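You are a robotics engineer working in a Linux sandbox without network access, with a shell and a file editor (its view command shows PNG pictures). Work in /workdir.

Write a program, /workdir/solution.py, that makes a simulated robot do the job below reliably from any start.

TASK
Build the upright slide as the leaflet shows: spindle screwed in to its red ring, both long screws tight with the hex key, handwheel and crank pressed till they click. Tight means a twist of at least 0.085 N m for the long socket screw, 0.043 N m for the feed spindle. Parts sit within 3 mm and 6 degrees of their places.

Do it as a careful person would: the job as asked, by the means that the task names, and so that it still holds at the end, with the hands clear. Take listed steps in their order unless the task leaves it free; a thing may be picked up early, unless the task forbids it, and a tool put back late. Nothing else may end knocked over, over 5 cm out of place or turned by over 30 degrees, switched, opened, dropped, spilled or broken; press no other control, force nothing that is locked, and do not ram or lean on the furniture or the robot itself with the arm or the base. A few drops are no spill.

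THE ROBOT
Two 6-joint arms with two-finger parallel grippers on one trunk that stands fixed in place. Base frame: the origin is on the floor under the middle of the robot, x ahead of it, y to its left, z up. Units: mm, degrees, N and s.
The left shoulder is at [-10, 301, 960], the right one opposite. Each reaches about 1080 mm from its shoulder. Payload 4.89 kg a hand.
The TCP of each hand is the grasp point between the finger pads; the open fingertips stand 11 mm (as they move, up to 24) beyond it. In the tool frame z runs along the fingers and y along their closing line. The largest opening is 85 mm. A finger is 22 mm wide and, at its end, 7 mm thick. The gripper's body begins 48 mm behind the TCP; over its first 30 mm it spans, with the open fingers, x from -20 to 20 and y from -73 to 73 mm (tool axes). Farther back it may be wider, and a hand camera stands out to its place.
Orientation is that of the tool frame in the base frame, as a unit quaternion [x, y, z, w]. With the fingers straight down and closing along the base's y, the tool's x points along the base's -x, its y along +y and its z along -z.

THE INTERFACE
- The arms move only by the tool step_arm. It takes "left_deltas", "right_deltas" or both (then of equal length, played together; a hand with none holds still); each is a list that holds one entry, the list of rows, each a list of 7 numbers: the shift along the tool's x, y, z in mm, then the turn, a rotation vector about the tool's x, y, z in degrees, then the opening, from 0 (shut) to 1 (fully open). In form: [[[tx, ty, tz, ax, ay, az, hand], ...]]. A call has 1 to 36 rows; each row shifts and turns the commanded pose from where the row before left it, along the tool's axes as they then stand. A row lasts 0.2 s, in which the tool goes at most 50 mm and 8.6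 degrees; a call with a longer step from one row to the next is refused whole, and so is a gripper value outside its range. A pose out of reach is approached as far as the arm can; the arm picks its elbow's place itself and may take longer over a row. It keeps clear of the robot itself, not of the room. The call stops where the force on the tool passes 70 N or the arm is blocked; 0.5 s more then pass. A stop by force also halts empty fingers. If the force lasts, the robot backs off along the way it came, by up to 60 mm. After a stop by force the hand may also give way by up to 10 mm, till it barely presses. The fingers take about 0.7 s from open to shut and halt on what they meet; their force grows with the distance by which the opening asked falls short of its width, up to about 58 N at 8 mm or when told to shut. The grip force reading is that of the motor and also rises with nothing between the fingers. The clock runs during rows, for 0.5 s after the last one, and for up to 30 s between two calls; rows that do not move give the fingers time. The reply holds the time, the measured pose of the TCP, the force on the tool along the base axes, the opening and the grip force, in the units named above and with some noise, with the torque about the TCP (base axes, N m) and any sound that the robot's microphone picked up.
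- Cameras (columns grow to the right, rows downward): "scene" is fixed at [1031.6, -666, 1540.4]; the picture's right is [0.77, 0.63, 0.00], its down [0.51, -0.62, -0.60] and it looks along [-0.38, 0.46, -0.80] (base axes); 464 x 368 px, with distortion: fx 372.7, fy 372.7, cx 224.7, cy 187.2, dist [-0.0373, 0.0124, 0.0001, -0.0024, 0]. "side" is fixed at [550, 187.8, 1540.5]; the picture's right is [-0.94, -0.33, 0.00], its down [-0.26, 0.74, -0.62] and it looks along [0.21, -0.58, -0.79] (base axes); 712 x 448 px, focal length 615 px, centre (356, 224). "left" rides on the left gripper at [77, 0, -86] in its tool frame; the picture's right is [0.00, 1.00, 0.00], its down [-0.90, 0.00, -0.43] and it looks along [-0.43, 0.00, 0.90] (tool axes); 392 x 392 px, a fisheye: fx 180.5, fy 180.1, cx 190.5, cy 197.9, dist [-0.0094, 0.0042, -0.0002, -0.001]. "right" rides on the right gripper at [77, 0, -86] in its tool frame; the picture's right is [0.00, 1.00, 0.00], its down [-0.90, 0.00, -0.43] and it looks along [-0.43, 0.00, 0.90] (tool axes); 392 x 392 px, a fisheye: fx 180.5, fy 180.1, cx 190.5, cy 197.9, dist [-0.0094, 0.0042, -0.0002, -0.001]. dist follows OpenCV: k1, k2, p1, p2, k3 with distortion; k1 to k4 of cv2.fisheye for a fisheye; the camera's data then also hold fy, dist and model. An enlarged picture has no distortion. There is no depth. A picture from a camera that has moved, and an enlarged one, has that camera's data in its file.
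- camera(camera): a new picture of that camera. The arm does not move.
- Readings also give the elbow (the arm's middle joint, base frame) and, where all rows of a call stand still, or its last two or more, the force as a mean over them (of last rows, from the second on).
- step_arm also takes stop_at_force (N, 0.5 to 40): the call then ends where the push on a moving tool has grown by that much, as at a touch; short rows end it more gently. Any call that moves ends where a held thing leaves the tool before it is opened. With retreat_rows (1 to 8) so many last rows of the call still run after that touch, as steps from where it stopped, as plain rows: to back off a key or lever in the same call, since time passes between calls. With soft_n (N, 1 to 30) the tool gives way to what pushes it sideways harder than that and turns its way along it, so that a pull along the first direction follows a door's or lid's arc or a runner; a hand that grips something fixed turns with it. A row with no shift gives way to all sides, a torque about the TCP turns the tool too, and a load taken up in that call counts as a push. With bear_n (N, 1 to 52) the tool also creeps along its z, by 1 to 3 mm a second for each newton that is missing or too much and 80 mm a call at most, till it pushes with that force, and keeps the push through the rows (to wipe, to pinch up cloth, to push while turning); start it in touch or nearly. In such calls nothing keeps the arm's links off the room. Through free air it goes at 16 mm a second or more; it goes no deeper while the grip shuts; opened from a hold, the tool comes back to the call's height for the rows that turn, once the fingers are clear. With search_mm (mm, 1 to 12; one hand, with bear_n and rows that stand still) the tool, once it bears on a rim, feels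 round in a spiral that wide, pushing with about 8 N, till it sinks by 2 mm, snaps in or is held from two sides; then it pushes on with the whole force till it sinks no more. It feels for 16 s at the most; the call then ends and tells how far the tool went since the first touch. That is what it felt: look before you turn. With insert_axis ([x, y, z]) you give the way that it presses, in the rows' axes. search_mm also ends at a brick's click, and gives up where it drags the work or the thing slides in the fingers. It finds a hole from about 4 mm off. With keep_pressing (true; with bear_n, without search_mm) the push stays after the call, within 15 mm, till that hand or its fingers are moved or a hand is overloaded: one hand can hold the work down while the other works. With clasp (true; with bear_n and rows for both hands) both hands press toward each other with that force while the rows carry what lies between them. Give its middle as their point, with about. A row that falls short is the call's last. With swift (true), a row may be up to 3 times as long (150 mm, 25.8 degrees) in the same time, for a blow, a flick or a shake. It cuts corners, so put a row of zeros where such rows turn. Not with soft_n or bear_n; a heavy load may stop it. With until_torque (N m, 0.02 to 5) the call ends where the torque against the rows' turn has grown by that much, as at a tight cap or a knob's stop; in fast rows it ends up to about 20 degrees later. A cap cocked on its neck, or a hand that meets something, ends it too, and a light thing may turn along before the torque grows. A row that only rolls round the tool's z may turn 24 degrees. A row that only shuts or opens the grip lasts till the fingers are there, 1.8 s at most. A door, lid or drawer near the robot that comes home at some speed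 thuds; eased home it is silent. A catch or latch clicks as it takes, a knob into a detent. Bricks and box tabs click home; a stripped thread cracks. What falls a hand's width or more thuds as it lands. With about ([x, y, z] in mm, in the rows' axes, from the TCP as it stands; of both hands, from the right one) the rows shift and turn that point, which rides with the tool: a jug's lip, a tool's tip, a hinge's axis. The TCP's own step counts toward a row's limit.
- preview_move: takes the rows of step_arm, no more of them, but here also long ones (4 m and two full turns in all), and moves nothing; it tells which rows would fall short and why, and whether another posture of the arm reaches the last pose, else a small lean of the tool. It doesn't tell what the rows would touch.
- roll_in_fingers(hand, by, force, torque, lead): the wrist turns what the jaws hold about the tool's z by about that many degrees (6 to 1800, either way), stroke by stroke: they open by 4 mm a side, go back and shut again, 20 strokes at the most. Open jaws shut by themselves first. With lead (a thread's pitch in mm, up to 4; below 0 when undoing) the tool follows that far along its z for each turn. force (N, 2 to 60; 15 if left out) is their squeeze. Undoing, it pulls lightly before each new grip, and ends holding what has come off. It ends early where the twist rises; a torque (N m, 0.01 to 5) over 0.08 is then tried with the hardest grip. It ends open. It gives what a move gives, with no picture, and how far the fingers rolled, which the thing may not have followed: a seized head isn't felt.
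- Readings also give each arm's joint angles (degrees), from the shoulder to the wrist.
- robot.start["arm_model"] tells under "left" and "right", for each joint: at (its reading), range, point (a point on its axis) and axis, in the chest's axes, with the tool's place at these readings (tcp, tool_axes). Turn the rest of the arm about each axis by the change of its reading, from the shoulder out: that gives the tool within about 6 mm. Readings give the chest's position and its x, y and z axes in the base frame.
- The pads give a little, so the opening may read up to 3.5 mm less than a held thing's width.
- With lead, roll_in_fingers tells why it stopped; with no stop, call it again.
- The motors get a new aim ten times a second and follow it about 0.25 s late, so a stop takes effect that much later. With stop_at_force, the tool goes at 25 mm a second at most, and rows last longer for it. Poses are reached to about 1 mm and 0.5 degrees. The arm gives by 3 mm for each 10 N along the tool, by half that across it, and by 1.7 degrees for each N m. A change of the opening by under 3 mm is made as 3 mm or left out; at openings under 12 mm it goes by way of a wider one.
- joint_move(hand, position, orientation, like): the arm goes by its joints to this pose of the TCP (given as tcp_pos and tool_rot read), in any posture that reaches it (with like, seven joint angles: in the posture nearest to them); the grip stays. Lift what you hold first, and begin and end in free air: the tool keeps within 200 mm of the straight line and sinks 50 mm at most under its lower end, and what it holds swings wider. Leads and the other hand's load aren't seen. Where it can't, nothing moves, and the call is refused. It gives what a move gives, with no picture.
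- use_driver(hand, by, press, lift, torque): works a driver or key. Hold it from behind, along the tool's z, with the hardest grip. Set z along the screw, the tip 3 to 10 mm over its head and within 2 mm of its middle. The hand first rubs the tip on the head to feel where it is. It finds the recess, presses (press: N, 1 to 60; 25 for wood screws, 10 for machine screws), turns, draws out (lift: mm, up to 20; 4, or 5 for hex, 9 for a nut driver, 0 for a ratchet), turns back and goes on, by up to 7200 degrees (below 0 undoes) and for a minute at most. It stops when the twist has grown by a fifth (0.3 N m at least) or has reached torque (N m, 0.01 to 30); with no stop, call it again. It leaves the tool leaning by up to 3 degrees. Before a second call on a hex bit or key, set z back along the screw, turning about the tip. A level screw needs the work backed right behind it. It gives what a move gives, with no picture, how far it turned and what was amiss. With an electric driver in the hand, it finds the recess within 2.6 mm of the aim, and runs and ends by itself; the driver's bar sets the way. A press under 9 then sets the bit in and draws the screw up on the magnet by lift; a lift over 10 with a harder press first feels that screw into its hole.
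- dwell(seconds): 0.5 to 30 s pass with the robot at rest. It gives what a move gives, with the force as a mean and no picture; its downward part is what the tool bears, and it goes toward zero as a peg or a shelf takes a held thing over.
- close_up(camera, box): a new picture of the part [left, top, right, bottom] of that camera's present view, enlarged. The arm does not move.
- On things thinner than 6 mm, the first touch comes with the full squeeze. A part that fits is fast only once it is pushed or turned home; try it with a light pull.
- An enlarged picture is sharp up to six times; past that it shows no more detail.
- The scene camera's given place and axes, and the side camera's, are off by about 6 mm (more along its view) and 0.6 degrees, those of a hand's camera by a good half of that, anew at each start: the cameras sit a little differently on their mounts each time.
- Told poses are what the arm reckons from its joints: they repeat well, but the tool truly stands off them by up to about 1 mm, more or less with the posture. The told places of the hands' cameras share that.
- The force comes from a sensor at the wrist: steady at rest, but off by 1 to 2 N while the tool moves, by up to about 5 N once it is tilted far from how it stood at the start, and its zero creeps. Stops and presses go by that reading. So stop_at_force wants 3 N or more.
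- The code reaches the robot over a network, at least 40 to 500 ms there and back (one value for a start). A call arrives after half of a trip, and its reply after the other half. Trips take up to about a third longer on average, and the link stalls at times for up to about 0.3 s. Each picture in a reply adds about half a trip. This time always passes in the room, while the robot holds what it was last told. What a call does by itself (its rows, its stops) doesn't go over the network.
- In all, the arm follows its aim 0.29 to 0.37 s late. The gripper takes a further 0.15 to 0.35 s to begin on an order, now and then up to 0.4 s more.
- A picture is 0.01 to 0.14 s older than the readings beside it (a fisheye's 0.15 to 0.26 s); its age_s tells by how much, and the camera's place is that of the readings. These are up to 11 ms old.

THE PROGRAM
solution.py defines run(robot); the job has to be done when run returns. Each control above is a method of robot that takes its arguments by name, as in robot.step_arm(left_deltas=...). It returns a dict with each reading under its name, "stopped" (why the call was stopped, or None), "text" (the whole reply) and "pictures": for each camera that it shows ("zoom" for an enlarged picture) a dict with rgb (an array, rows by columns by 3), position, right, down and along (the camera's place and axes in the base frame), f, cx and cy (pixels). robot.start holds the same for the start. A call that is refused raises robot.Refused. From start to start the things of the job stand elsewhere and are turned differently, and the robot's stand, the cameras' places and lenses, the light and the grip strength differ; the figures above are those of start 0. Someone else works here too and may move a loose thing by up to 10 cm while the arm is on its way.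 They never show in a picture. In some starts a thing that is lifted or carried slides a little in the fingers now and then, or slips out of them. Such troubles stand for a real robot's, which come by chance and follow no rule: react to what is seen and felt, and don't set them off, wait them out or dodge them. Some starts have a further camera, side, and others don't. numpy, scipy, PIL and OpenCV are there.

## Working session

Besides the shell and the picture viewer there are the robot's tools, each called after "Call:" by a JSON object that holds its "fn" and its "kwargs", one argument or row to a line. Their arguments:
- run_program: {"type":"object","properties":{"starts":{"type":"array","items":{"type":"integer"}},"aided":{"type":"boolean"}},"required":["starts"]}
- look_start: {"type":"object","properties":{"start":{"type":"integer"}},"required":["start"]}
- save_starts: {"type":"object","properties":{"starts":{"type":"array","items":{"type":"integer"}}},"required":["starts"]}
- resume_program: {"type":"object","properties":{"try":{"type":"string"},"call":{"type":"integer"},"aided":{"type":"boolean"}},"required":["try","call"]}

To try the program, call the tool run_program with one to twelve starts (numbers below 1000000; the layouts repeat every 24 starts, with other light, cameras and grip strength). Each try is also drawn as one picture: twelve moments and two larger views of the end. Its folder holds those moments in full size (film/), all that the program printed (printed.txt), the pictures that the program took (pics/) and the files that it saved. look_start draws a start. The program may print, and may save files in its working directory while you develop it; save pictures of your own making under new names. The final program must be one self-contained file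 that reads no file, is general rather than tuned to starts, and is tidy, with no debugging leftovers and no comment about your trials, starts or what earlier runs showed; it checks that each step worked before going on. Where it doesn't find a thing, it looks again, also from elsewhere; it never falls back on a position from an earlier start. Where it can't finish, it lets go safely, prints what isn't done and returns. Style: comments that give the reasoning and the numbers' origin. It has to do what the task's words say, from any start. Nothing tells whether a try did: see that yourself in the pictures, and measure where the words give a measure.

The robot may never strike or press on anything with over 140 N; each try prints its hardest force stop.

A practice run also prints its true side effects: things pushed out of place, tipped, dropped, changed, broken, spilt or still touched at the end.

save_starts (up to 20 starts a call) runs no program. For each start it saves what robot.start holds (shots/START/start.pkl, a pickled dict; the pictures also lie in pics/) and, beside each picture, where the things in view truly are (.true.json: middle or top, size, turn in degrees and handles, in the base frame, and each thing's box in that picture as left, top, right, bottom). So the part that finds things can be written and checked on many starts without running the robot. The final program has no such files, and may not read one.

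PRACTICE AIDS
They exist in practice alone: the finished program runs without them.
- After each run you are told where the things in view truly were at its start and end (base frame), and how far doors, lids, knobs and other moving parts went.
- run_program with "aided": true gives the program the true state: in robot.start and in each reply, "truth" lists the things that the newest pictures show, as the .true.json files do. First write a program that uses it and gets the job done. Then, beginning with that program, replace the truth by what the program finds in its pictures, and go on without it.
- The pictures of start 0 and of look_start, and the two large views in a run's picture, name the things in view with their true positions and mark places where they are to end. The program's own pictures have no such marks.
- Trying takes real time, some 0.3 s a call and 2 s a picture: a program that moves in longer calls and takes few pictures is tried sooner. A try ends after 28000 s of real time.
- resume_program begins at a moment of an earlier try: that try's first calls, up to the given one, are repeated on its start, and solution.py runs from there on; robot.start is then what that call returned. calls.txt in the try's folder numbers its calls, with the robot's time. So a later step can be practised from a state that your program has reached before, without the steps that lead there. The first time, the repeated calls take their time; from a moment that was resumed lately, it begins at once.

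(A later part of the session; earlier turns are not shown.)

```bash
cd /workdir; cat p4_hand.py
```

```text
# ------------------------------------------------------------------------------------- arms

# Link sizes, worked out from robot.start["arm_model"]: the wrist's offset from the plane of the
# arm, upper arm, forearm, the link between the wrist's bends, and from there to the TCP.
WRIST_OFFSET, UPPER_ARM, FOREARM, WRIST_LINK, TOOL_LENGTH = 134, 425, 392, 100, 242
LONGEST_SPAN = UPPER_ARM + FOREARM - 2.5
ROLL_LIMIT, ROLL_STOP = 168, 175  # of the last joint
FULL_OPENING = 85
NOMINAL_MOUNT = shift([76.6, 0, -85.5]) @ turn(Y, -25.45) @ turn(Z, 90)  # the camera in the tool
# Hand yaw and lean, distance, and the view's tilt and bearing; yaws count from the arm's direction.
CALIBRATION_VIEWS = ((0, 0, 170, 0, 0), (0, 0, 260, 0, 0), (0, 0, 190, 22, 180), (0, 0, 190, 22, 90),
                     (0, -35, 170, 28, 0), (0, 15, 170, 35, 180), (100, 0, 170, 0, 0), (-100, 0, 170, 0, 0))
ROUTE_MARGIN = 14  # fast moves stray a few mm from their line
SLIDE = 8  # with that margin, enough for a part that slides as far as the pads let it
ARM_MARGIN = 12  # where the arm stops; in passing, half of it will do
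CRUISING_HEIGHT = 50  # the table, the tallest loose part, is 42 high


def tip_reach(opening):
    """How far the fingertips stand beyond the TCP; they swing back as they open."""
    return np.interp(opening, [0, 12, 25, 42, 64, 85], [22.9, 23.2, 22.7, 21.2, 16.7, 9.7])


@functools.lru_cache(None)
def gripper(opening):
    """The hand's shape in the tool frame, as pictures of it show, and points on its surface."""
    shape, inner, tip = Shape(), opening / 2, tip_reach(opening)
    # Each finger's outer flank runs from its tip over a knuckle to a knee beside the palm.
    knee, knee_y = -61 - 0.28 * opening, 62 + opening / 12
    flank = [knee, tip - 51, tip - 18, tip - 6], [knee_y, inner + 32, inner + 13, inner + 7]
    levels = [*(tip - np.array([0, 6, 14, 22, 30, 38, 46, 55, 64, 74])), -97]
    for side in (-1, 1):
        for bottom, top in zip(levels, levels[1:]):
            outer, half_x = np.interp([top, bottom], *flank).max(), 11 + 3 * (top < tip - 23)
            shape.solid((-half_x, half_x), (side * inner, side * outer), (top, bottom))
        shape.solid((-20, 20), (side * inner, side * (inner + 14)), (-70, tip - 37))  # inner link
    shape.solid((-20, 20), (-42, 42), (-104, -55))  # palm
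    shape.solid((-39, 39), (-39, 39), (-170, -100), is_round=True)  # motor
    shape.solid((-55, -30), (-20, 20), (-122, -86))  # junction box
    # The camera and its bracket take up room, but can't block the camera's own view.
    camera = Shape().solid((62, 97), (-16, 16), (-118, -84)).solid((30, 62), (-16, 16), (-135, -110))
    points = np.vstack([shape.surface(7.5), camera.surface(9)])
    # Points where two solids meet lie inside the whole.
    inside = np.all([shape.distance(points + 0.5 * side * axis) < 0.1 for axis in (X, Y, Z) for side in (-1, 1)], 0)
    return shape, np.unique(points[~inside].round(1), axis=0)


def lean_and_yaw(pose):
    """A tool's pose as a lean (a rotation vector in radians) that follows a spin about the upright."""
    normal = np.cross(-Z, pose[:3, 2])
    lean = normal / (length(normal) + 1e-12) * np.arctan2(length(normal), -pose[2, 2])
    return lean, heading(-Rotation.from_rotvec(-lean).apply(pose[:3, 0]))


def between(start, end, spin=0.0, step=15.0, step_angle=5.0):
    """Poses from one to another, with lean and yaw changing evenly; the yaw by as near `spin` as may be."""
    (lean0, yaw0), (lean1, yaw1) = lean_and_yaw(start), lean_and_yaw(end)
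    spin += wrapped(yaw1 - yaw0 - spin)
    way, angle = end[:3, 3] - start[:3, 3], abs(spin) + np.degrees(length(lean1 - lean0))
    count = int(max(length(way) / step, angle / step_angle)) + 1
    poses = []
    for share in np.arange(1, count + 1) / count:
        pose = tool_pose(start[:3, 3] + share * way, yaw0 + share * spin)
        pose[:3, :3] = cv2.Rodrigues(lean0 + share * (lean1 - lean0))[0] @ pose[:3, :3]
        poses.append(pose)
    return poses


def least_gap(spots, obstacles, enough, radii=0.0):
    """The least gap, up to `enough`, from points or balls to the obstacles."""
    (things, lows, highs), reach = obstacles, np.max(radii) + enough
    near = np.flatnonzero(((spots.max(0) + reach > lows) & (spots.min(0) - reach < highs)).all(1))
    return min([enough, *[(things[i].distance(spots, reach) - radii).min() for i in near]])


class Hand:
    """One arm with its gripper and camera."""

    def __init__(self, robot, name, bench):
        self.robot, self.name, self.bench = robot, name, bench
        self.side = 1 if name == "left" else -1
        start = self.reply = robot.start
        self.shoulder = np.add(start["arm_model"][name]["point"][0], start["chest position"])
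        self.lens = start["pictures"][name]
        self.mount = NOMINAL_MOUNT
        self.opening = FULL_OPENING  # as last asked for
        self.held, self.hold = None, None  # the part in the fingers and its pose in the tool frame
        self.held_width = None
        self.is_askew = False  # whether the held part sits in some way that can't be measured
        self.rough_hold = None  # as at the grasp; measuring starts from here, so errors don't add up
        self.sounds = []
        self.other = None

    # Readings

    def reading(self, key):
        return self.reply[f"{self.name}_{key}"]

    @property
    def pose(self):
        pose = shift(self.reading("tcp_pos"))
        pose[:3, :3] = Rotation.from_quat(self.reading("tool_rot")).as_matrix()
        return pose

    @property
    def width(self):
        return self.reading("gripper_width")

    @property
    def wrist_roll(self):
        """The last joint's angle; it falls as the hand rolls about the tool's z."""
        return self.side * self.reading("joint angles")[-1]

    @property
    def leeway(self):
        """1 while a part is held: it never sits quite as planned, so the limits then give a little."""
        return int(self.held is not None)

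    @property
    def slide(self):
        """How far the held part has been seen to slide since it was grasped."""
        return abs(self.hold - self.rough_hold)[2, 3]

    # Reach and room

    def posture(self, pose):
        """The last joint's angle and balls (x, y, z, radius) that cover the arm; None out of reach."""
        axis = pose[:3, 2]
        wrist = pose[:3, 3] - TOOL_LENGTH * axis - self.shoulder
        if length(wrist[:2]) < 2 * WRIST_OFFSET:
            return None
        bearing = np.radians(heading(wrist)) + self.side * np.arcsin(WRIST_OFFSET / length(wrist[:2]))
        outward = np.array([np.cos(bearing), np.sin(bearing), 0])
        leftward = np.array([-outward[1], outward[0], 0])
        link = np.cross(axis, leftward)
        if length(link) < 0.5:  # the wrist would be near its singular posture
            return None
        link /= length(link)
        bend, inward = wrist - WRIST_LINK * link, -self.side * leftward
        span = np.hypot(bend @ outward, bend[2])
        roll = np.degrees(np.arctan2(-link @ pose[:3, 1], -link @ pose[:3, 0]))
        # A move may end a little past the limit, and there has to be a way back from there.
        roll_limit = min(max(abs(self.wrist_roll) + 2, ROLL_LIMIT + 3 * self.leeway), ROLL_STOP - 1)
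        if not 200 < span < LONGEST_SPAN + 1.5 * self.leeway or abs(roll) > roll_limit:
            return None
        rise = np.arctan2(bend[2], bend @ outward) + np.arccos(
            (UPPER_ARM ** 2 + span ** 2 - FOREARM ** 2) / (2 * UPPER_ARM * span))
        elbow = UPPER_ARM * (np.cos(rise) * outward + np.sin(rise) * Z)
        hub = bend - WRIST_OFFSET * inward
        limbs = ((138 * inward, elbow + 138 * inward, 60, 9), (elbow + 150 * inward, elbow, 62, 4),
                 (elbow, hub, 56, 14), (hub, bend, 44, 5),
                 (bend - 20 * link, wrist, 44, 4), (wrist - 20 * axis, wrist + 90 * axis, 42, 4))
        return roll, np.vstack([np.c_[np.linspace(a, b, count) + self.shoulder, np.full(count, radius)]
                                for a, b, radius, count in limbs])

    def obstacles(self, ignore=()):
        """All that this arm must not touch, the other arm included, each with its bounding box."""
        things = [thing for thing in self.bench.things if thing is not self.held and thing not in ignore]
        other, posture = Shape(), self.other.posture(self.other.pose)
        for *middle, radius in posture[1] if posture else ():
            other.solid(*[(value - radius, value + radius) for value in middle], is_round=True)
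        things.append(Thing(Shape().solid((-100, 100), (-75, 75), (-170, 25)), self.other.pose))
        things += [Thing(other, np.eye(4))] * bool(posture)
        corners = np.array([thing.corners() for thing in things])
        return things, corners.min(1), corners.max(1)

    def arm_gap(self, pose, obstacles, enough=ARM_MARGIN):
        """The least gap, up to `enough`, from the arm's links to anything."""
        posture = self.posture(pose)
        if posture is None:
            return -np.inf
        return least_gap(posture[1][:, :3], obstacles, enough, posture[1][:, 3])

    def clearance(self, pose, obstacles, opening=None, load=None, enough=ROUTE_MARGIN, margin=ARM_MARGIN):
        """The least gap, up to `enough`, from the hand and its load (tool frame points) to anything.

        Where the arm's links don't keep their margin, there is none at all.
        """
        if self.arm_gap(pose, obstacles, margin + 1) < margin:
            return -np.inf
        points = gripper(round(self.width if opening is None else opening))[1]
        return least_gap(carry(pose, points if load is None else np.vstack([points, load])), obstacles, enough)

    def load(self):
        """Points on the held part, in the tool frame, as it is and as it would be after a slide."""
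        if self.held is None:
            return None
        points = carry(self.hold, self.held.shape.surface(8))
        return np.vstack([points, points - SLIDE * self.pose[2, :3]])

    def raised(self, pose, height):
        """The pose at this height or above, drawn toward the shoulder if the arm's reach needs it."""
        inward = (self.shoulder - pose[:3, 3]) * [1, 1, 0]
        for pull in range(0, 200, 8):
            corner = shift(max(0, height - pose[2, 3]) * Z + pull * inward / length(inward)) @ pose
            if self.posture(corner):
                break
        return corner

    def route(self, goal, start=None):
        """The lowest clear way as legs of (end, spin, least gap), or None."""
        start, obstacles, load = self.pose if start is None else start, self.obstacles(), self.load()
        margin = np.clip(self.arm_gap(start, obstacles) - 2, -20, ARM_MARGIN / 2)
        ends = [(pose[:3, 3], max(self.clearance(pose, obstacles, load=load, margin=margin), -5))
                for pose in (start, goal)]
        if ends[1][1] < 1:
            return None

        def leg(begin, end, spin):
            poses, least = between(begin, end, spin), np.inf
            postures = [self.posture(pose) for pose in poses]
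            if None in postures or abs(np.diff([roll for roll, _ in postures])).max(initial=0) > 40:
                return None
            for pose in poses:
                # Straight over the ends a narrow gap will do; it has to open up away from them.
                wanted = [min(gap - 1, 2) + 0.4 * length((pose[:3, 3] - spot)[:2]) for spot, gap in ends]
                gap = self.clearance(pose, obstacles, load=load, margin=margin)
                if gap < min(ROUTE_MARGIN - 1, *wanted):
                    return None
                least = min(least, gap)
            return end, spin, least

        def over(pose, height):
            # Loose parts may have been moved, so all but short ways pass over the tallest of them.
            points = np.vstack([gripper(round(self.width))[1], *[load] * (load is not None)])
            lacking = self.bench.height + CRUISING_HEIGHT - carry(pose, points)[:, 2].min()
            is_far = length((goal - start)[:2, 3]) > 25
            return self.raised(pose, max(height, pose[2, 3] + lacking * is_far))

        def ways():
            heights = np.arange(min(start[2, 3], goal[2, 3], 1090), 1100, 25)
            yield from ([over(start, height), over(goal, height)] for height in heights)
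            # Far out, the arm can rise only by drawing in, and may first have to swing clear.
            for height, swing in itertools.product(heights[::-2], (8, -8)):
                aside = turn(Z, swing, self.shoulder) @ over(start, 0)
                yield [over(start, 0), aside, over(aside, height), over(goal, height)]
            # Last come ways round by a hub, which had better be over the bench.
            bearing = heading(start[:3, 3] + goal[:3, 3] - 2 * self.shoulder)
            for reach, height in itertools.product((760, 660, 560), (940, 1000, 1060)):
                hub = upright(self.shoulder, bearing) @ tool_pose([reach, 0, 110], 0)
                yield [over(start, height), hub, over(goal, height)]

        for corners in ways():
            legs = []
            for begin, end in zip([start, *corners], [*corners, goal]):
                if not np.allclose(begin, end) and None not in legs:
                    spin = wrapped(lean_and_yaw(end)[1] - lean_and_yaw(begin)[1])
                    legs.append(leg(begin, end, spin) or leg(begin, end, spin - 360 * np.sign(spin)))
            if None not in legs:
                return legs
        return None

    # Moving

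    def call(self, control, **arguments):
        try:
            self.reply = getattr(self.robot, control)(**arguments)
        except self.robot.Refused as refusal:
            raise Setback(f"{control} was refused: {refusal}") from None
        self.sounds += [line for line in self.reply["text"].splitlines() if line.startswith("heard")]
        if self.held is not None:
            self.held.pose = self.pose @ self.hold
            if self.width < self.held_width / 2:
                part, self.held = self.held, None
                raise Dropped(part)
            if abs(self.width - self.held_width) > 2.5 and not self.is_askew:
                self.is_askew = True
                raise Setback(f"the {self.held.name} has turned in the fingers")
        return self.reply["stopped"]

    def play(self, rows, **options):
        """Runs rows of six numbers; returns why they were stopped, if they were."""
        rows = [[*map(float, row), self.opening / FULL_OPENING] for row in rows]
        for first in range(0, len(rows), 36):
            stopped = self.call("step_arm", **{f"{self.name}_deltas": [rows[first:first + 36]]}, **options)
            if stopped:
                return stopped
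        return None

    def follow(self, poses, rest=0, **options):
        """Rows are reckoned from where the tool is read to be, so no error adds up between moves."""
        poses = [self.pose, *poses]
        rows = [np.r_[(inverse(a) @ b)[:3, 3], rotation_between(a, b)] for a, b in zip(poses, poses[1:])]
        return self.play(rows + [np.zeros(6)] * rest, **options)

    def line(self, goal, step=40.0, spin=0.0, **options):
        return self.follow(between(self.pose, goal, spin, step, 8.3), **options)

    def confirm(self, goal):
        """A move that ends at the limit of a joint does not count as stopped, so the pose has to tell."""
        if length((goal - self.pose)[:3, 3]) > 8 or length(rotation_between(self.pose, goal)) > 4:
            raise Unreachable("the arm has fallen short")

    def rise(self, distance, step=20.0, **options):
        """Straight up, as far as the arm reaches."""
        poses = [pose for pose in between(self.pose, shift(distance * Z) @ self.pose, step=2) if self.posture(pose)]
        if poses:
            self.line(poses[-1], step, **options)

    def back_off(self):
        """Draws the open fingers off what they held: back along them, or else straight up."""
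        goal = self.pose @ shift(-28 * Z)
        if self.posture(goal):
            self.line(goal, step=10)
        else:
            self.rise(28, step=10)

    def lower(self, distance, force, step=3.0, **options):
        """Straight down until something pushes back; True if it did."""
        return bool(self.line(shift(-distance * Z) @ self.pose, step, stop_at_force=force, **options))

    def travel(self, goal):
        """Goes to a pose by a clear way, slowly where that is narrow, and comes to rest."""
        legs = self.route(goal)
        if legs is None:
            raise Unreachable("no clear way for the arm")
        for end, spin, gap in legs:
            # A part that slips out flies on at the hand's speed, so loads are carried at 0.1 m/s.
            step = 14 if gap <= 9 else 20 if self.held else 40
            stopped = self.line(end, step, spin, rest=3 * (end is legs[-1][0]))
            if stopped:
                raise Setback(f"a move was {stopped}")
            self.confirm(end)

    def regroup(self):
        """Leaves a corner for a pose high over the mat, by way of any pose near by that leads there."""
        if abs(self.wrist_roll) > ROLL_LIMIT:
            self.roll(self.wrist_roll - np.sign(self.wrist_roll) * (ROLL_LIMIT - 2))
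        middle = self.bench.middle
        goal = self.raised(tool_pose(middle, heading(middle - self.shoulder)), middle[2] + 300)
        for way, twist in np.random.default_rng(0).uniform(-1, 1, (60, 2, 3)) * np.linspace(0, 1, 60)[:, None, None]:
            via = shift(100 * way) @ self.pose @ turn(twist, 25)
            if self.posture(via) and self.route(via) is not None and self.route(goal, via) is not None:
                self.travel(via)
                return self.travel(goal)
        # The hand is thought to be in touch with something, so it feels its way up and back.
        self.line(self.raised(self.pose, self.pose[2, 3] + HOVER), step=4, stop_at_force=8)

    def settle(self, goal, point=(0, 0, 0), within=0.35):
        """Works off the joints' play until a point of the tool frame stands where the goal has it.

        Each try ends going down, so that going on downward does not shift the play again.
        Turning back takes the play along, about 0.6 mm, so small misses are made up only in part.
        """
        for tries in range(4):
            miss = carry(goal, point) - carry(self.pose, point)
            askew = length(rotation_between(self.pose, goal))
            if length(miss[:2]) < within and abs(miss[2]) < 1.5 and askew < 0.6:
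                return
            share = 0.4 if tries and length(miss) < 1.2 else 1
            aim = goal if askew > 0.5 else shift(share * miss) @ self.pose
            above = [shift(height * Z) @ aim for height in (5, 2.5, 0)]
            if self.follow(between(self.pose, above[0]) + above, rest=1):
                raise Setback("the hand has met something")
            self.confirm(goal)

    def roll(self, degrees, rest=0, **options):
        """Turns the hand about its own axis, in the longest rows that are allowed for it."""
        count = int(abs(degrees) / 24) + 1
        return self.play([[0, 0, 0, 0, 0, degrees / count]] * count + [np.zeros(6)] * rest, **options)

    def pause(self):
        self.play([np.zeros(6)] * 5)

    def set_fingers(self, opening):
        self.opening = opening
        self.play([np.zeros(6)] * 2)

    # Looking

    def snap(self, points):
        """An enlarged picture that takes in these points."""
        pixels = project(self.lens, self.pose @ self.mount, points)
        size = self.lens["rgb"].shape[0]
        # A sixth of the view is as sharp as it gets; boxes much over 160 px come back distorted.
        box = int(np.clip(np.ptp(pixels, axis=0).max(), size / 6 + 1, 160))
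        left, top = np.clip((pixels.min(0) + pixels.max(0) - box) / 2, 0, size - box).astype(int).tolist()
        data = self.robot.close_up(camera=self.name, box=[left, top, left + box, top + box])["pictures"]["zoom"]
        # The picture's axes have one more decimal than the tool's reading, so they give its turn.
        tool = moved_to(camera_pose(data) @ inverse(NOMINAL_MOUNT), self.pose[:3, 3])
        blockers = [Thing(gripper(max(0, round(self.width - 3)))[0], tool)] + [self.held] * bool(self.held)
        return Picture(data, tool @ self.mount, tool, blockers)

    def look(self, point, field, *arguments, **options):
        """Goes to a view of a spot and takes an enlarged picture that is `field` wide there."""
        pose = self.view(point, field, *arguments, **options)
        if pose is None:
            raise Unreachable("no place from which to look")
        self.travel(pose)
        return self.snap(around(point, field))

    def view(self, point, field, distance=160.0, like=None, bearing=None, tilts=(0, 8, 16, 24, 32, 40)):
        """The tool's pose for seeing a spot from as nearly straight above as the arm allows, or None.

        From there a place doesn't depend on heights, and with the hand turned as it will be
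        to work there (`like`), the errors of the arm and the camera's mount largely cancel.
        The view tilts toward the shoulder if it must, or toward `bearing` if that is given.
        """
        like = self.pose if like is None else like
        bearing = heading(self.shoulder - point) if bearing is None else bearing
        turns = [like] + [tool_pose(point, yaw, lean) for lean in (0, -20, 20, -40, 40) for yaw in range(0, 360, 20)]
        options = []
        for tilt, extra, hand in itertools.product(tilts, (0, 30, 60, 100), turns):
            ray = -(upright((0, 0, 0), bearing) @ turn(Y, tilt))[:3, 2]
            camera = hand[:3, :3] @ self.mount[:3]
            if ray @ camera[:, 2] > np.cos(np.radians(38)):
                cost = 6 * tilts.index(tilt) ** 1.3 + extra / 10 + length(rotation_between(like, hand)) / 12
                options.append((cost + 2 * (hand is not like), moved_to(hand, point - (distance + extra) * ray - camera[:, 3])))
        spots = point + min(0.25 * field, 30) * np.array([0 * X, X, -X, Y, -Y])
        obstacles, load = self.obstacles(), self.load()

        def is_good(pose):
            own = [Thing(gripper(round(self.width))[0], pose)]
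            own += [Thing(self.held.shape, pose @ self.hold)] if self.held else []
            return (self.posture(pose) and in_sight(spots, carry(pose, self.mount[:3, 3]), own).all()
                    and self.clearance(pose, obstacles, load=load) >= ROUTE_MARGIN - 2)

        good = filter(is_good, (pose for _, pose in sorted(options, key=lambda option: option[0])))
        return next((pose for pose in itertools.islice(good, 8) if self.route(pose) is not None), None)

    def measure_hold(self, is_at_seat=False):
        """Measures how the held part sits in the fingers; False if the picture doesn't show it well."""
        part = self.held
        points = carry(part.pose, part.shape.surface(8))
        picture = self.snap(part.middle + 1.25 * (np.vstack([points, points - 6 * Z]) - part.middle))
        # At its seat, a rod's tip is hidden or may be taken for the rim of the hole.
        is_tip_seen = not (is_at_seat and part.shape.is_rod)
        part.pose = picture.tool @ (self.rough_hold if is_tip_seen else self.hold)
        found = match_held(picture, part, GRIPS[part.name][0].spot, is_tip_seen)
        if found.quality > 0.5:
            self.hold = inverse(picture.tool) @ found.pose
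        part.pose = self.pose @ self.hold
        return found.quality > 0.5

    def sight(self, anchors):
        """Views of the two column tops from all sides, as (picture, which column, pixel).

        Turning the hand shows where the camera sits across it; leaning it shows how far along.
        """
        middle, sightings = anchors.mean(0), []
        outward = heading(middle - self.shoulder)
        for yaw, lean, distance, tilt, bearing in CALIBRATION_VIEWS:
            try:
                picture = self.look(middle, 80, distance, tool_pose(middle, outward + yaw, lean),
                                    outward + bearing, (tilt,))
            except Unreachable:
                continue
            for i, anchor in enumerate(anchors):
                found = match(picture, Thing(COLUMN_TOP, shift(anchor)), flat_play(anchor, 12))
                if found.quality > 0.65:
                    sightings.append((picture, i, picture.project(found.pose[:3, 3])))
        if len(sightings) < 1.2 * len(CALIBRATION_VIEWS):
            raise Setback("too few views of the columns to calibrate the camera")
        return sightings

    def calibrate(self, sightings, anchors, height_error):
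        """Finds the camera's true mount and returns the places of the sighted column tops."""
        def unpack(values):
            mount = NOMINAL_MOUNT @ shift(values[:3]) @ turn(values[3:6], 1)
            return mount, anchors + np.c_[values[7:].reshape(2, 2), [values[6]] * 2]

        def misses(values):
            mount, places = unpack(values)
            seen = [(project(picture.lens, picture.tool @ mount, places[i]) - pixel)
                    * length(places[i] - picture.eye) / picture.lens["f"] for picture, i, pixel in sightings]
            # A sighting is good to 0.2 mm; the mount is said to be off by some 4 mm and 0.4 degrees.
            return np.r_[np.ravel(seen) / 0.2, values[:7] / [4, 4, 6, 0.4, 0.4, 0.4, height_error]]

        solution = least_squares(misses, np.zeros(11), loss="soft_l1")
        if np.median(abs(solution.fun)) > 1.5:
            raise Setback("the views of the columns disagree")
        self.mount, places = unpack(solution.x)
        return places

    def touch(self, point):
        """Rests the shut fingertips on a point; returns how much higher than that they stopped."""
        self.set_fingers(0)
        poses = [tool_pose(point + (tip_reach(0) + 12) * Z, yaw) for yaw in range(0, 360, 30)]
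        obstacles = self.obstacles()
        pose = max(poses, key=lambda pose: self.clearance(pose, obstacles, enough=8)
                   - length(rotation_between(self.pose, pose)) / 100)
        self.travel(pose)
        self.settle(pose, within=0.5)
        if not self.lower(19, force=5, step=1.2):
            self.rise(19)
            raise Setback("nothing is felt where a part should be")
        return self.pose[2, 3] - tip_reach(0) - point[2]

    def draw_in(self):
        """Pulls the hand a stretch toward its shoulder, which is safe before the room is known."""
        inward = (self.shoulder - self.pose[:3, 3]) * [1, 1, 0]
        if length(inward) > 450:
            self.line(shift(90 * inward / length(inward) + 20 * Z) @ self.pose, rest=3)

    def park(self):
        """Folds the arm in, as far out of the other's way as the room allows."""
        for bearing in range(15, -75, -15):
            pose = turn(Z, self.side * bearing, self.shoulder) @ tool_pose(self.shoulder + [390, 0, 130], 0)
            if self.clearance(pose, self.obstacles(), enough=50) >= 50 and self.route(pose) is not None:
                return self.travel(pose)
```

```bash
cd /workdir; cat p5_grasp.py; sed -n 1,420p p6_job.py
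```

```text
# ----------------------------------------------------------------------------------- grasps

# The spot of a part that the pads hold, how far below it the fingertips reach, its width, and
# the direction in which they close; none means any diameter.  A part is fitted by its first
# grip, which is high enough for the fingers to clear what is built.  The others are for moving it.
Grip = namedtuple("Grip", "spot bite width direction", defaults=[None])
GRIPS = {
    "foot": [Grip((0, 0, 11), 9, 76, Y)],
    "column": [Grip((0, 0, z), 9, 14) for z in (90, 50, 10)],
    "buffer ring": [Grip((0, 0, 4), 4, 24)],
    "table": [Grip((0, -4, 28), 8, 34, Y), Grip((0, -4, 28), 8, 76, X)],
    "spindle": [Grip((0, 0, z), 7, 10) for z in (69, 20, 8)],
    "thrust ring": [Grip((0, 0, 4), 4, 20)],
    "head plate": [Grip((0, 0, 8), 6, 32, Y), Grip((0, 0, 8), 6, 76, X)],
    "screw": [Grip((0, 0, 121), 7, 10), *[Grip((0, 0, z), 7, 6) for z in (60, 95, 30, 8)]],
    # Gripped lengthwise, the key's handle hides none of its shaft from the camera.
    "key": [Grip((0, 0, 98), 22, 68, X), Grip((0, 0, 98), 22, 16, Y),
            *[Grip((0, 0, z), 7, 5.4) for z in (55, 30, 10)]],
    "collar": [Grip((0, 0, 6), 4, 26)],
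    "handwheel": [Grip((0, 0, 10), 7, 54)],
    "crank": [Grip((0, 0, 28), 7, 13), Grip((0, 0, 28), 7, 36, Z)],
}
PAD_HALF_WIDTH = 11
HOVER = 25  # the last stretch down to a part is guarded
LEAST_GAP = 2.0  # places are known to about 1 mm
# How much wider than the part the fingers open, and how far aside they stand, as room gets tight.
SQUEEZES = ((14, 0), (7, 0), (7, 1), (7, -1), (7, 2.5), (7, -2.5), (7, 4), (7, -4))
RELEASE_GAP, TOPPLE_GAP = 4, 10  # on each side of a part that is let go at rest, or to fall over
Grasp = namedtuple("Grasp", "pose width opening hold")
EVERY_SPIN = range(0, 360, 15)


def grasp_pose(part, grip, yaw, lean, floor):
    """The tool's pose for a grasp whose fingertips stay above `floor`."""
    tip = tip_reach(grip.width)
    spot, axes = carry(part.pose, grip.spot), tool_pose((0, 0, 0), yaw, lean)[:3, :3]
    closing = axes[:, 1] if part.pose[2, 2] < 0.9 else 0 * Y
    spot += closing * (closing @ (part.middle - spot))
    if grip.direction is not None:  # a toppled block would wedge deep between the fingers
        spot[2] = max(spot[2], part.corners()[:, 2].max() - 14)
    slope = axes[2, 0]
    # Leaning pads reach down only with one corner, so that is the one to put beside the spot.
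    position = spot - axes @ [-np.clip(14 * slope, -7, 7), 0, tip - 3]
    corner = axes @ [-PAD_HALF_WIDTH * np.sign(slope), 0, tip]
    position[2] = max(floor, spot[2] - grip.bite) - corner[2]
    # What leans in its rack is taken at that lean, so that it comes to lie along the fingers.
    askew = np.cross(Z, part.pose[:3, 2]) * (part.pose[2, 2] > 0.9)
    return turn(askew, np.degrees(1), spot) @ tool_pose(position, yaw, lean)


def closing_yaws(part, direction, first):
    """The hand's yaws at which level pads lie flat on the part; `first` is one for a round part."""
    axis = part.pose[:3, 2]
    if direction is None:
        return first + np.arange(0, 360, 10) if abs(axis[2]) > 0.9 else (heading(axis), heading(-axis))
    normal = part.pose[:3, :3] @ direction
    return (heading(normal) + 90, heading(normal) - 90) if abs(normal[2]) < 0.2 else ()


def grasps(hand, part, leans, grip, margin=ARM_MARGIN):
    """The grasps that the arm reaches and that have room, roomiest first for each lean in turn."""
    bench = hand.bench
    obstacles, with_bench = hand.obstacles(ignore=[part, bench.fixtures[0]]), hand.obstacles(ignore=[part])

    def with_room(centred):
        for slack, aside in SQUEEZES:
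            pose, opening = centred @ shift(aside * X), min(grip.width + slack, FULL_OPENING)
            pose[2, 3] = centred[2, 3]
            gap = min(hand.clearance(shift(z * Z) @ pose, obstacles, opening, None, 10, margin) for z in (0, HOVER))
            if gap >= LEAST_GAP and hand.clearance(pose, with_bench, opening, None, 1, margin) > 0:
                cost = (length(rotation_between(hand.pose, pose)) / 90 - gap - slack / 3 + abs(aside)
                        + 2 * (not sees_from_above(hand, pose, part.middle)))
                return [(cost, Grasp(pose, grip.width, opening, inverse(pose) @ part.pose))]
            if gap < -2 and (slack, aside) == SQUEEZES[1]:
                break
        return []

    bottom = max(bench.height, part.corners()[:, 2].min())
    for lean, floor in itertools.product(leans, (1.2, 4)):
        # Yaws count from the racks, so that the fingers fit in between them.
        options = [option for yaw in closing_yaws(part, grip.direction, heading(bench.frame[:3, 0]))
                   for option in with_room(grasp_pose(part, grip, yaw, lean, bottom + floor))]
        yield from (grasp for _, grasp in sorted(options, key=lambda option: option[0]))


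def sees_from_above(hand, pose, point):
    """Whether the arm can hold its camera straight over a point with the hand turned like this."""
    return hand.posture(moved_to(pose, point + 160 * Z - pose[:3, :3] @ hand.mount[:3, 3])) is not None


def best_placing(hand, part, hold, width, places, lift):
    """Of these poses for a held part, the one that leaves the hand the most room; None if none does."""
    obstacles, best, best_cost = hand.obstacles(ignore=[part]), None, np.inf
    opening, leeway = min(width + 2 * RELEASE_GAP, FULL_OPENING), hand.leeway
    for place in places:
        pose = place @ inverse(hold)
        roll, _ = hand.posture(pose) or (np.inf, None)
        if abs(roll) < ROLL_LIMIT + 3 * leeway and pose[2, 2] < -0.17 and hand.posture(shift(lift * Z) @ pose):
            # The fingertips may come as close to the bench as they were in picking the part up.
            gap = hand.clearance(shift(Z) @ pose, obstacles, opening, None, 8, ARM_MARGIN - 2 * leeway)
            cost = (abs(roll) / 90 - gap + 100 * length(place[2, :2]) * (place[2, 2] > 0.9)
                    + 2 * (not sees_from_above(hand, pose, place[:3, 3] + 20 * Z)))
            if gap >= 1.5 - 0.5 * leeway and cost < best_cost:
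                best, best_cost = place, cost
    return best


# ------------------------------------------------------------------------------------ finding

class Lookout:
    """Keeps what is known of the bench up to date."""

    def __init__(self, robot):
        self.robot, self.bench = robot, Bench()
        self.hands = [Hand(robot, name, self.bench) for name in ("left", "right")]
        self.hands[0].other, self.hands[1].other = self.hands[::-1]
        self.hand = None  # the one that works
        self.built = []  # the foot and what has been fitted
        self.lost = []  # the parts whose places aren't known
        self.pictures = []  # of surveys that did not find them all
        self.setbacks = 0  # in all
        self.tries = 0  # that have failed at the present step

    def named(self, kind):
        return [part for part in self.bench.parts if part.name == kind]

    def unfitted(self, kind):
        for part in self.named(kind):
            if part not in self.built:
                return part
        raise Setback(f"the {kind} has not been found")

    @property
    def foot(self):
        return self.built[0] if self.built else self.unfitted("foot")

    @property
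    def key(self):
        return self.unfitted("key")

    def find_bench(self):
        """Finds the racks, picks the nearer arm for the work and calibrates its camera."""
        pictures, bench = self.robot.start["pictures"], self.bench
        if self.setbacks:
            for hand in self.hands:
                hand.draw_in()
            pictures = {name: self.robot.camera(camera=name)["pictures"][name] for name in pictures}
        score, frame = rack_guesses([Picture(data) for data in pictures.values()])[0]
        if score < 0.15:
            raise Setback("the racks are not to be seen")
        bench.set_frame(frame)
        hand = self.hand = min(self.hands, key=lambda hand: length(hand.shoulder - bench.middle))
        hand.other.park()
        hand.set_fingers(0)
        picture = hand.look(Thing(RACKS, frame).middle, 230, 270)

        def fit_racks(frame, plays):
            found = match(picture, Thing(RACKS, frame), plays)
            if found.quality < 0.5:
                raise Setback("the racks are not where they seemed to be")
            bench.set_frame(found.pose)

        def column_tops():
            return np.array([column.top for column in self.named("column")])

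        fit_racks(frame, flat_play(Thing(RACKS, frame).middle, 30, 6) + [Play(Z, 8)])
        sightings = hand.sight(column_tops())
        tops = hand.calibrate(sightings, column_tops(), height_error=10)
        # Pictures give the height to 2 mm only, which is too coarse for the flat parts.
        tops += hand.touch(tops[0]) * Z
        hand.rise(15)
        tops = hand.calibrate(sightings, tops, height_error=0.1)
        picture.pose = picture.tool @ hand.mount
        fit_racks(shift((tops - column_tops()).mean(0)) @ bench.frame, flat_play(tops.mean(0), 1, 2))
        self.lost = [Thing(SHAPES[kind], None, kind) for kind in LOOSE_PARTS]

    def overview(self):
        """Pictures that cover the mat; after a setback they are taken from other places."""
        self.bench.unsurveyed = True
        if self.hand.held is None:
            self.hand.set_fingers(0)
        aside = 40 * upright((0, 0, 0), 140 * self.setbacks)[:3, 0] * (self.setbacks > 0)
        pictures = []
        # The fingers hide a corner of each picture, so the views overlap by half.
        for row, y in enumerate((90, -60, -210, -360)):
            for x in (-20, 95, 210)[::(-1) ** row]:
                with contextlib.suppress(Unreachable):
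                    pictures.append(self.hand.look(carry(self.bench.frame, aside + [x, y, 0]), 290, 320))
        return pictures

    def survey(self):
        """Looks over the mat for the parts whose places aren't known, the large ones first."""
        self.pictures = self.pictures[-12:] + self.overview()
        self.bench.find_leaflet(self.pictures)
        for part in sorted(self.lost, key=lambda part: -np.prod(part.shape.high - part.shape.low)):
            poses = self.bench.recognise(self.pictures, part)
            if part.has_fallen:  # with so many ways to lie, only a close look tells
                poses.sort(key=lambda pose: sum(length(pose[:3, 3] - spot) < 25 for spot in part.missed_at))
                poses = filter(lambda pose: pose is not None, (self.look_for(part, pose) for pose in poses[:4]))
            pose = next(iter(poses), None)
            if pose is not None:
                part.pose, part.hole = pose, None
            if pose is not None or part.hole:  # what is not on the mat may be in its hole after all
                self.lost.remove(part)
                self.bench.parts.append(part)
        if self.lost:
            missing = ", ".join(part.name for part in self.lost)
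            for part in self.lost:
                part.has_fallen = True
            # It may have been taken for another part, so the next survey starts afresh.
            for part in self.loose():
                self.lose(part)
            raise Setback(f"not found: {missing}")
        self.bench.unsurveyed, self.pictures = False, []

    def look_for(self, part, pose):
        """How a fallen part lies that is thought to have about this pose; None if it isn't there."""
        spot, field = Thing(part.shape, pose).middle, length(part.shape.high - part.shape.low) + 50
        level_hand = tool_pose(spot, heading(-self.hand.pose[:3, 0]))
        with contextlib.suppress(Unreachable):
            picture = self.hand.look(spot, field, max(160, 1.45 * field), level_hand)
            for pose in self.bench.recognise([picture], part, least_quality=0.72):
                return which_way_up(picture, part, pose)
        return None

    def loose(self):
        """The parts that lie on the mat."""
        return [part for part in self.bench.parts
                if part not in self.built and part is not self.hand.held and not part.hole]

    def lose(self, part):
        self.bench.parts.remove(part)
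        self.lost.append(part)

    def find_again(self, picture, part):
        """The pose of a part that lies on the mat near where it was, or None."""
        found = match_lying(picture, part, 10, 8)
        if found.quality < 0.9:
            found = max(found, match_lying(picture, part, 30, 15), key=lambda found: found.quality)
        # A block that has been pushed along itself still has three quarters of its edges in
        # line.  Only once it has been searched for in vain is a low quality put down to the light.
        return found.pose if found.quality > (0.8 if self.tries < 2 else 0.6) else None

    def inspect(self, part):
        """Measures a part that is not yet fitted from straight above."""
        top = part.middle + (part.corners()[:, 2].max() - part.middle[2]) * Z
        field = 2 * length(part.corners()[:, :2] - top[:2]).max() + 20
        picture = self.hand.look(top, field, max(160, 1.45 * field)).behind(self.bench.known)
        if part.hole:
            pivot = carry(part.pose, part.hole.depth / 2 * Z)
            plays = [Play(Z, 12, pivot)] * (part.name == "key")
            lean = min(np.degrees(2 / part.hole.depth), 8)  # the holes are up to 2 mm too wide
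            found = match(picture, part, plays + [Play(axis, lean, pivot) for axis in (X, Y)])
            pose = found.pose if found.quality > 0.6 else None
        else:
            pose = self.find_again(picture, part)
        if pose is None:
            self.lose(part)
            raise Setback(f"the {part.name} is not where it was")
        part.pose = pose
        if part.name == "handwheel":
            _, part.pose = find_crank_hole(picture, pose)
            part.pose = match(picture, part, [Play(Z, 3, part.position)]).pose

    def look_at_foot(self, like=None):
        """A picture from high enough over the slide for its upper parts not to hide the foot."""
        top = self.foot.top
        stack = max(part.corners()[:, 2].max() for part in self.built) - top[2]
        return self.hand.look(top, 170, 250 + stack * (stack > 110), like)

    def track_foot(self, like=None):
        """Measures the foot afresh and moves all that is built with it."""
        foot = self.foot
        pose = self.find_again(self.look_at_foot(like).behind(self.bench.parts), foot)
        motion = (self.search_foot() if pose is None else pose) @ inverse(foot.pose)
        for part in self.built:
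            part.pose = motion @ part.pose

    def search_foot(self):
        """The pose of a foot that has been pushed aside, which is taken to turn it but little."""
        pictures, was = self.overview(), self.foot.pose
        pose = next(iter(self.bench.recognise(pictures, self.foot, instead_of=self.built)), None)
        self.bench.unsurveyed = False
        if pose is None:
            raise Setback("the foot is not to be found")
        return pose if pose[:3, 0] @ was[:3, 0] > 0 else pose @ turn(Z, 180)

    def aim(self, marks, like):
        """The motion that takes these faces from where they should be to where they are seen."""
        expected = np.array([mark.position for mark in marks])
        middle = expected.mean(0)
        picture = self.hand.look(middle, 45 + length(expected[-1] - expected[0]), 140, like).behind(self.built)
        found = [match(picture, mark, flat_play(mark.position, 4.5)) for mark in marks]
        if min(mark.quality for mark in found) < 0.5:
            raise Setback("the seat is not to be seen")
        seen = np.array([mark.pose[:3, 3] for mark in found])
        spin = wrapped(heading(seen[-1] - seen[0]) - heading(expected[-1] - expected[0]))
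        return shift(seen.mean(0) - middle) @ turn(Z, spin, middle)


# ----------------------------------------------------------------------------------- handling

NUDGES = [0 * X] + [0.8 * upright((0, 0, 0), angle)[:3, 0] for angle in (0, 120, 240, 60, 180, 300)]
HEIGHT_SLACK = 2.0  # felt heights repeat to 0.7 mm, and the arm is off by up to 1 mm
FITTING_LEANS = (0, 10, -10)
ANY_LEAN = (0, 15, -15, 25, -25, 35, -35, 45, -45, 55, -55)
TIPPING_LEANS = (20, -20, 35, -35, 45, -45)  # a part that lies is stood up by a quarter turn of the hand
LAYING_LEANS = (0, 15, -15, 30, -30, 45, -45, -55, -65, -75)  # past 45, the camera would touch the mat


def leaning(hold, lean):
    """How a part that is held like this stands if the hand has this lean."""
    return tool_pose((0, 0, 0), 0, lean) @ hold


class Handler(Lookout):
    """Picks parts up and puts them down."""

    def __init__(self, robot):
        super().__init__(robot)
        self.bad_grasps = []  # the tool's poses at grasps that have just gone wrong
        self.origin = None  # the pose and hole from which the held part was taken

    def plans(self, part, places, lift):
        """The grasps with which a part can be taken up and fitted at one of the places."""
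        leans = FITTING_LEANS if part.pose[2, 2] > 0.9 else TIPPING_LEANS
        if part.hole and part is self.key:  # it can't be moved nearer first
            leans = FITTING_LEANS + (20, -20, 30, -30)
        verdicts = {}
        for grasp in grasps(self.hand, part, leans, GRIPS[part.name][0]):
            # Grasps that differ only by a round part's own spin fare alike at the places.
            kind = (grasp.hold[:3, 2:] if len(places) > 2 else grasp.hold[:3]).round(1) + 0.0
            if kind.tobytes() not in verdicts:
                verdicts[kind.tobytes()] = best_placing(self.hand, part, grasp.hold, grasp.width, places, lift)
            if verdicts[kind.tobytes()] is not None:
                yield grasp

    def is_usable(self, grasp):
        """Whether there is a way to a grasp and it is unlike those that have gone wrong."""
        return (all(length(rotation_between(grasp.pose, pose)) > 12 or length((grasp.pose - pose)[:3, 3]) > 25
                    for pose in self.bad_grasps) and self.hand.route(self.approach(grasp)) is not None)

    def approach(self, grasp):
        return self.hand.raised(shift(HOVER * Z) @ grasp.pose, grasp.pose[2, 3] + HOVER + 15)

    def fetch(self, part, places, lift):
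        """Takes up a part such that it can be fitted at one of the places from `lift` above."""
        for _ in range(4):
            self.inspect(part)
            grasp = next(filter(self.is_usable, itertools.islice(self.plans(part, places, lift), 10)), None)
            if grasp is not None:
                return self.pick(part, grasp)
            if part.hole:
                break
            self.relocate(part, lambda: any(self.plans(part, places, lift)))
        self.bad_grasps.clear()
        raise Setback(f"no way to take hold of the {part.name}")

    def pick(self, part, grasp):
        hand, hole = self.hand, part.hole
        hand.travel(self.approach(grasp))
        hand.set_fingers(grasp.opening)
        hand.settle(shift(HOVER * Z) @ grasp.pose, within=0.5)
        self.bad_grasps.append(grasp.pose)
        if hand.lower(hand.pose[2, 3] - grasp.pose[2, 3], force=6, step=2.5):
            short = hand.pose[2, 3] - grasp.pose[2, 3]
            hand.rise(1 if short < 2 else HOVER)
            if short >= 2:
                raise Setback(f"the fingers met something above the {part.name}")
        hand.set_fingers(0)
        if not -4 < hand.width - grasp.width < 2.5:
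            hand.set_fingers(grasp.opening)
            hand.rise(HOVER)
            raise Setback(f"the fingers did not close on the {part.name}")
        self.bad_grasps.clear()
        self.origin = part.pose, hole
        # Closing has centred the part between the pads.
        hold = inverse(hand.pose) @ part.pose
        hand.held, hand.held_width, hand.is_askew, part.hole = part, hand.width, False, None
        hand.hold = hand.rough_hold = shift(-(hold - grasp.hold)[1, 3] * Y) @ hold
        lift = hole.depth + 10 if hole else 18
        if hole and not hand.posture(shift(lift * Z) @ hand.pose):
            hand.line(self.tipping(hole) @ hand.pose)
        hand.rise(lift, step=8)

    def tipping(self, hole):
        """The lean toward the shoulder that a hole in the rack allows; it adds 8 mm to the reach."""
        inward = (self.hand.shoulder - hole.pose[:3, 3]) * [1, 1, 0]
        return turn(np.cross(Z, inward / length(inward)), 1.5, carry(hole.pose, hole.depth / 2 * Z))

    def free_spots(self, part):
        """Points on the mat and well in reach at which a part can lie; near and roomy ones come first."""
        hand, bench = self.hand, self.bench
        spots = carry(bench.frame, [[x, y, 0] for x in range(-40, 250, 25) for y in range(-440, 140, 25)])
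        reach = length((spots - hand.shoulder)[:, :2])
        room = bench.room(spots, [part]) - np.sort(part.shape.high - part.shape.low)[1] / 2
        fixed = hand.obstacles(ignore=bench.parts)
        arm_room = [hand.arm_gap(tool_pose(spot + 30 * Z, 0), fixed, 30) for spot in spots]
        usable = (reach > 520) & (reach < 840) & (room > 12) & (np.array(arm_room) > ARM_MARGIN + 8)
        cost = length(spots - part.middle) - 6 * np.minimum(room, 60) + 2 * np.maximum(reach - 760, 0)
        return spots[usable][np.argsort(cost[usable])][:60]

    def free_places(self, part):
        """Poses at those points, the right way up."""
        rest = rests(part.name)[0]
        yaw = heading(part.pose[:3, :3] @ rest[0, :3])
        return [upright(spot, yaw + spin) @ rest
                for spot in self.free_spots(part) for spin in sorted(range(-150, 181, 30), key=abs)]

    def any_grasps(self, part, leans=ANY_LEAN):
        """Grasps that will do for moving a part; the hand leans and the arm comes as close as need be."""
        for margin, grip in itertools.product((ARM_MARGIN, ARM_MARGIN / 2), GRIPS[part.name]):
            yield from itertools.islice(grasps(self.hand, part, leans, grip, margin), 6)

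    def find_move(self, part, suits, places=None):
        """A grasp and a place with which a loose part can be moved to where it `suits`, or None."""
        options = list(itertools.islice(filter(self.is_usable, self.any_grasps(part)), 6))
        for place in (places or self.free_places(part)) * bool(options):
            if self.bench.gap(part, place) > 10:
                grasp = next((grasp for grasp in options if best_placing(
                    self.hand, part, grasp.hold, grasp.width, [place], HOVER) is not None), None)
                if grasp is not None and suppose(part, suits, pose=place):
                    return grasp, place
        return None

    def move(self, part, suits):
        """Moves a loose part that has just been inspected to where it `suits`; False if it can't."""
        found = self.find_move(part, suits)
        if found:
            self.pick(part, found[0])
            self.set_down([found[1]])
        return bool(found)

    def relocate(self, part, suits):
        """Moves a loose part to where it `suits`, or else moves what stands in the way of that."""
        if self.move(part, suits):
            return
        for other in sorted([self.key, *self.loose()], key=lambda other: length(other.middle - part.middle)):
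            # The key goes back to its rack afterward, so the new place has to suit with it there.
            wanted = functools.partial(suppose, other, suits, pose=other.pose) if other.hole else suits
            found = other is not part and suppose(other, functools.partial(self.find_move, part, wanted),
                                                  pose=shift(-500 * Z) @ other.pose)
            if not found:
                continue
            is_free = functools.partial(self.find_move, part, wanted, [found[1]])
            if other.hole:
                self.park_key(part, is_free)
                self.inspect(part)
                self.move(part, wanted)
                return self.return_key()
            self.inspect(other)
            if self.move(other, is_free):
                return
        self.bad_grasps.clear()
        raise Unreachable(f"the {part.name} is out of reach")

    def park_key(self, part, is_free):
        """Stands the key where it leaves a part free: in its rack, or in the loose head plate."""
        key = self.key
        plates = [plate for plate in self.loose() if plate.name == "head plate" and plate is not part]

        def options():
            holes = [key.hole, *self.bench.free_holes("screw")]
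            holes += [Hole(plate.pose @ shift(x * X), plate.shape.high[2], PLATE_HOLE)
                      for plate in plates for x in BOTH_COLUMNS]
            for hole, spin in itertools.product(holes, (90, -90, 0)):
                if (any(self.plans(key, self.places_in(hole, [spin]), hole.depth + 12))
                        and suppose(key, is_free, pose=hole.pose @ turn(Z, spin))):
                    yield hole, [spin]

        if plates and not any(options()):
            self.inspect(plates[0])
            self.move(plates[0], lambda: any(options()))
        self.stand(key, list(options()))

    def placing(self, places, lift):
        hand = self.hand
        place = best_placing(hand, hand.held, hand.hold, hand.width, places, lift)
        if place is None:
            raise Setback(f"no room to put the {hand.held.name} in place")
        return place

    def check_hold(self):
        """Measures the held part; against another background if it doesn't stand out, or after a setback."""
        hand = self.hand
        for spin in (0, 50, -100)[self.tries % 2:]:
            if spin:
                hand.travel(hand.raised(turn(Z, spin, hand.pose[:3, 3]) @ hand.pose, hand.pose[2, 3] + 20))
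            if hand.measure_hold():
                return
        hand.is_askew = True
        raise Setback(f"the {hand.held.name} is not to be made out in the fingers")

    def hover(self, place, entry):
        """Brings the held part over a place, and measures it there: it may have slid on the way."""
        hand = self.hand
        for _ in range(3):
            before = hand.hold
            poses = [shift((entry + gap) * Z) @ place @ inverse(before) for gap in (18, 12)]
            hand.travel(next(filter(hand.posture, poses), poses[-1]))
            if not hand.measure_hold(is_at_seat=True):
                self.check_hold()
            elif length((hand.hold - before)[:3, 3]) < 2:
                return
        raise Setback(f"the {hand.held.name} does not stay put in the fingers")

    def descend(self, goal):
        """Lowers the held part toward a pose until it is felt.

        Over a long way the arm drifts by enough to lean the loose slide, so that is taken in
        stages, each of which brings the gripped spot back into line.
        """
        hand, part = self.hand, self.hand.held
        spot, aside = GRIPS[part.name][0].spot, 0 * X
        distance = part.position[2] - goal[2, 3]
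        stages = int(distance / 30) + 1
        for _ in range(stages):
            if hand.line(shift(aside - distance / stages * Z) @ hand.pose, 1.6, stop_at_force=8, soft_n=3):
                return
            aside = (carry(goal, spot) - carry(part.pose, spot)) * [1, 1, 0]

    def lower_onto(self, place, entry, is_rest=True):
        """Lowers the held part to a place that it starts to enter `entry` higher.

        The hand is sent well below a place where the part should come to rest, so that it is
```

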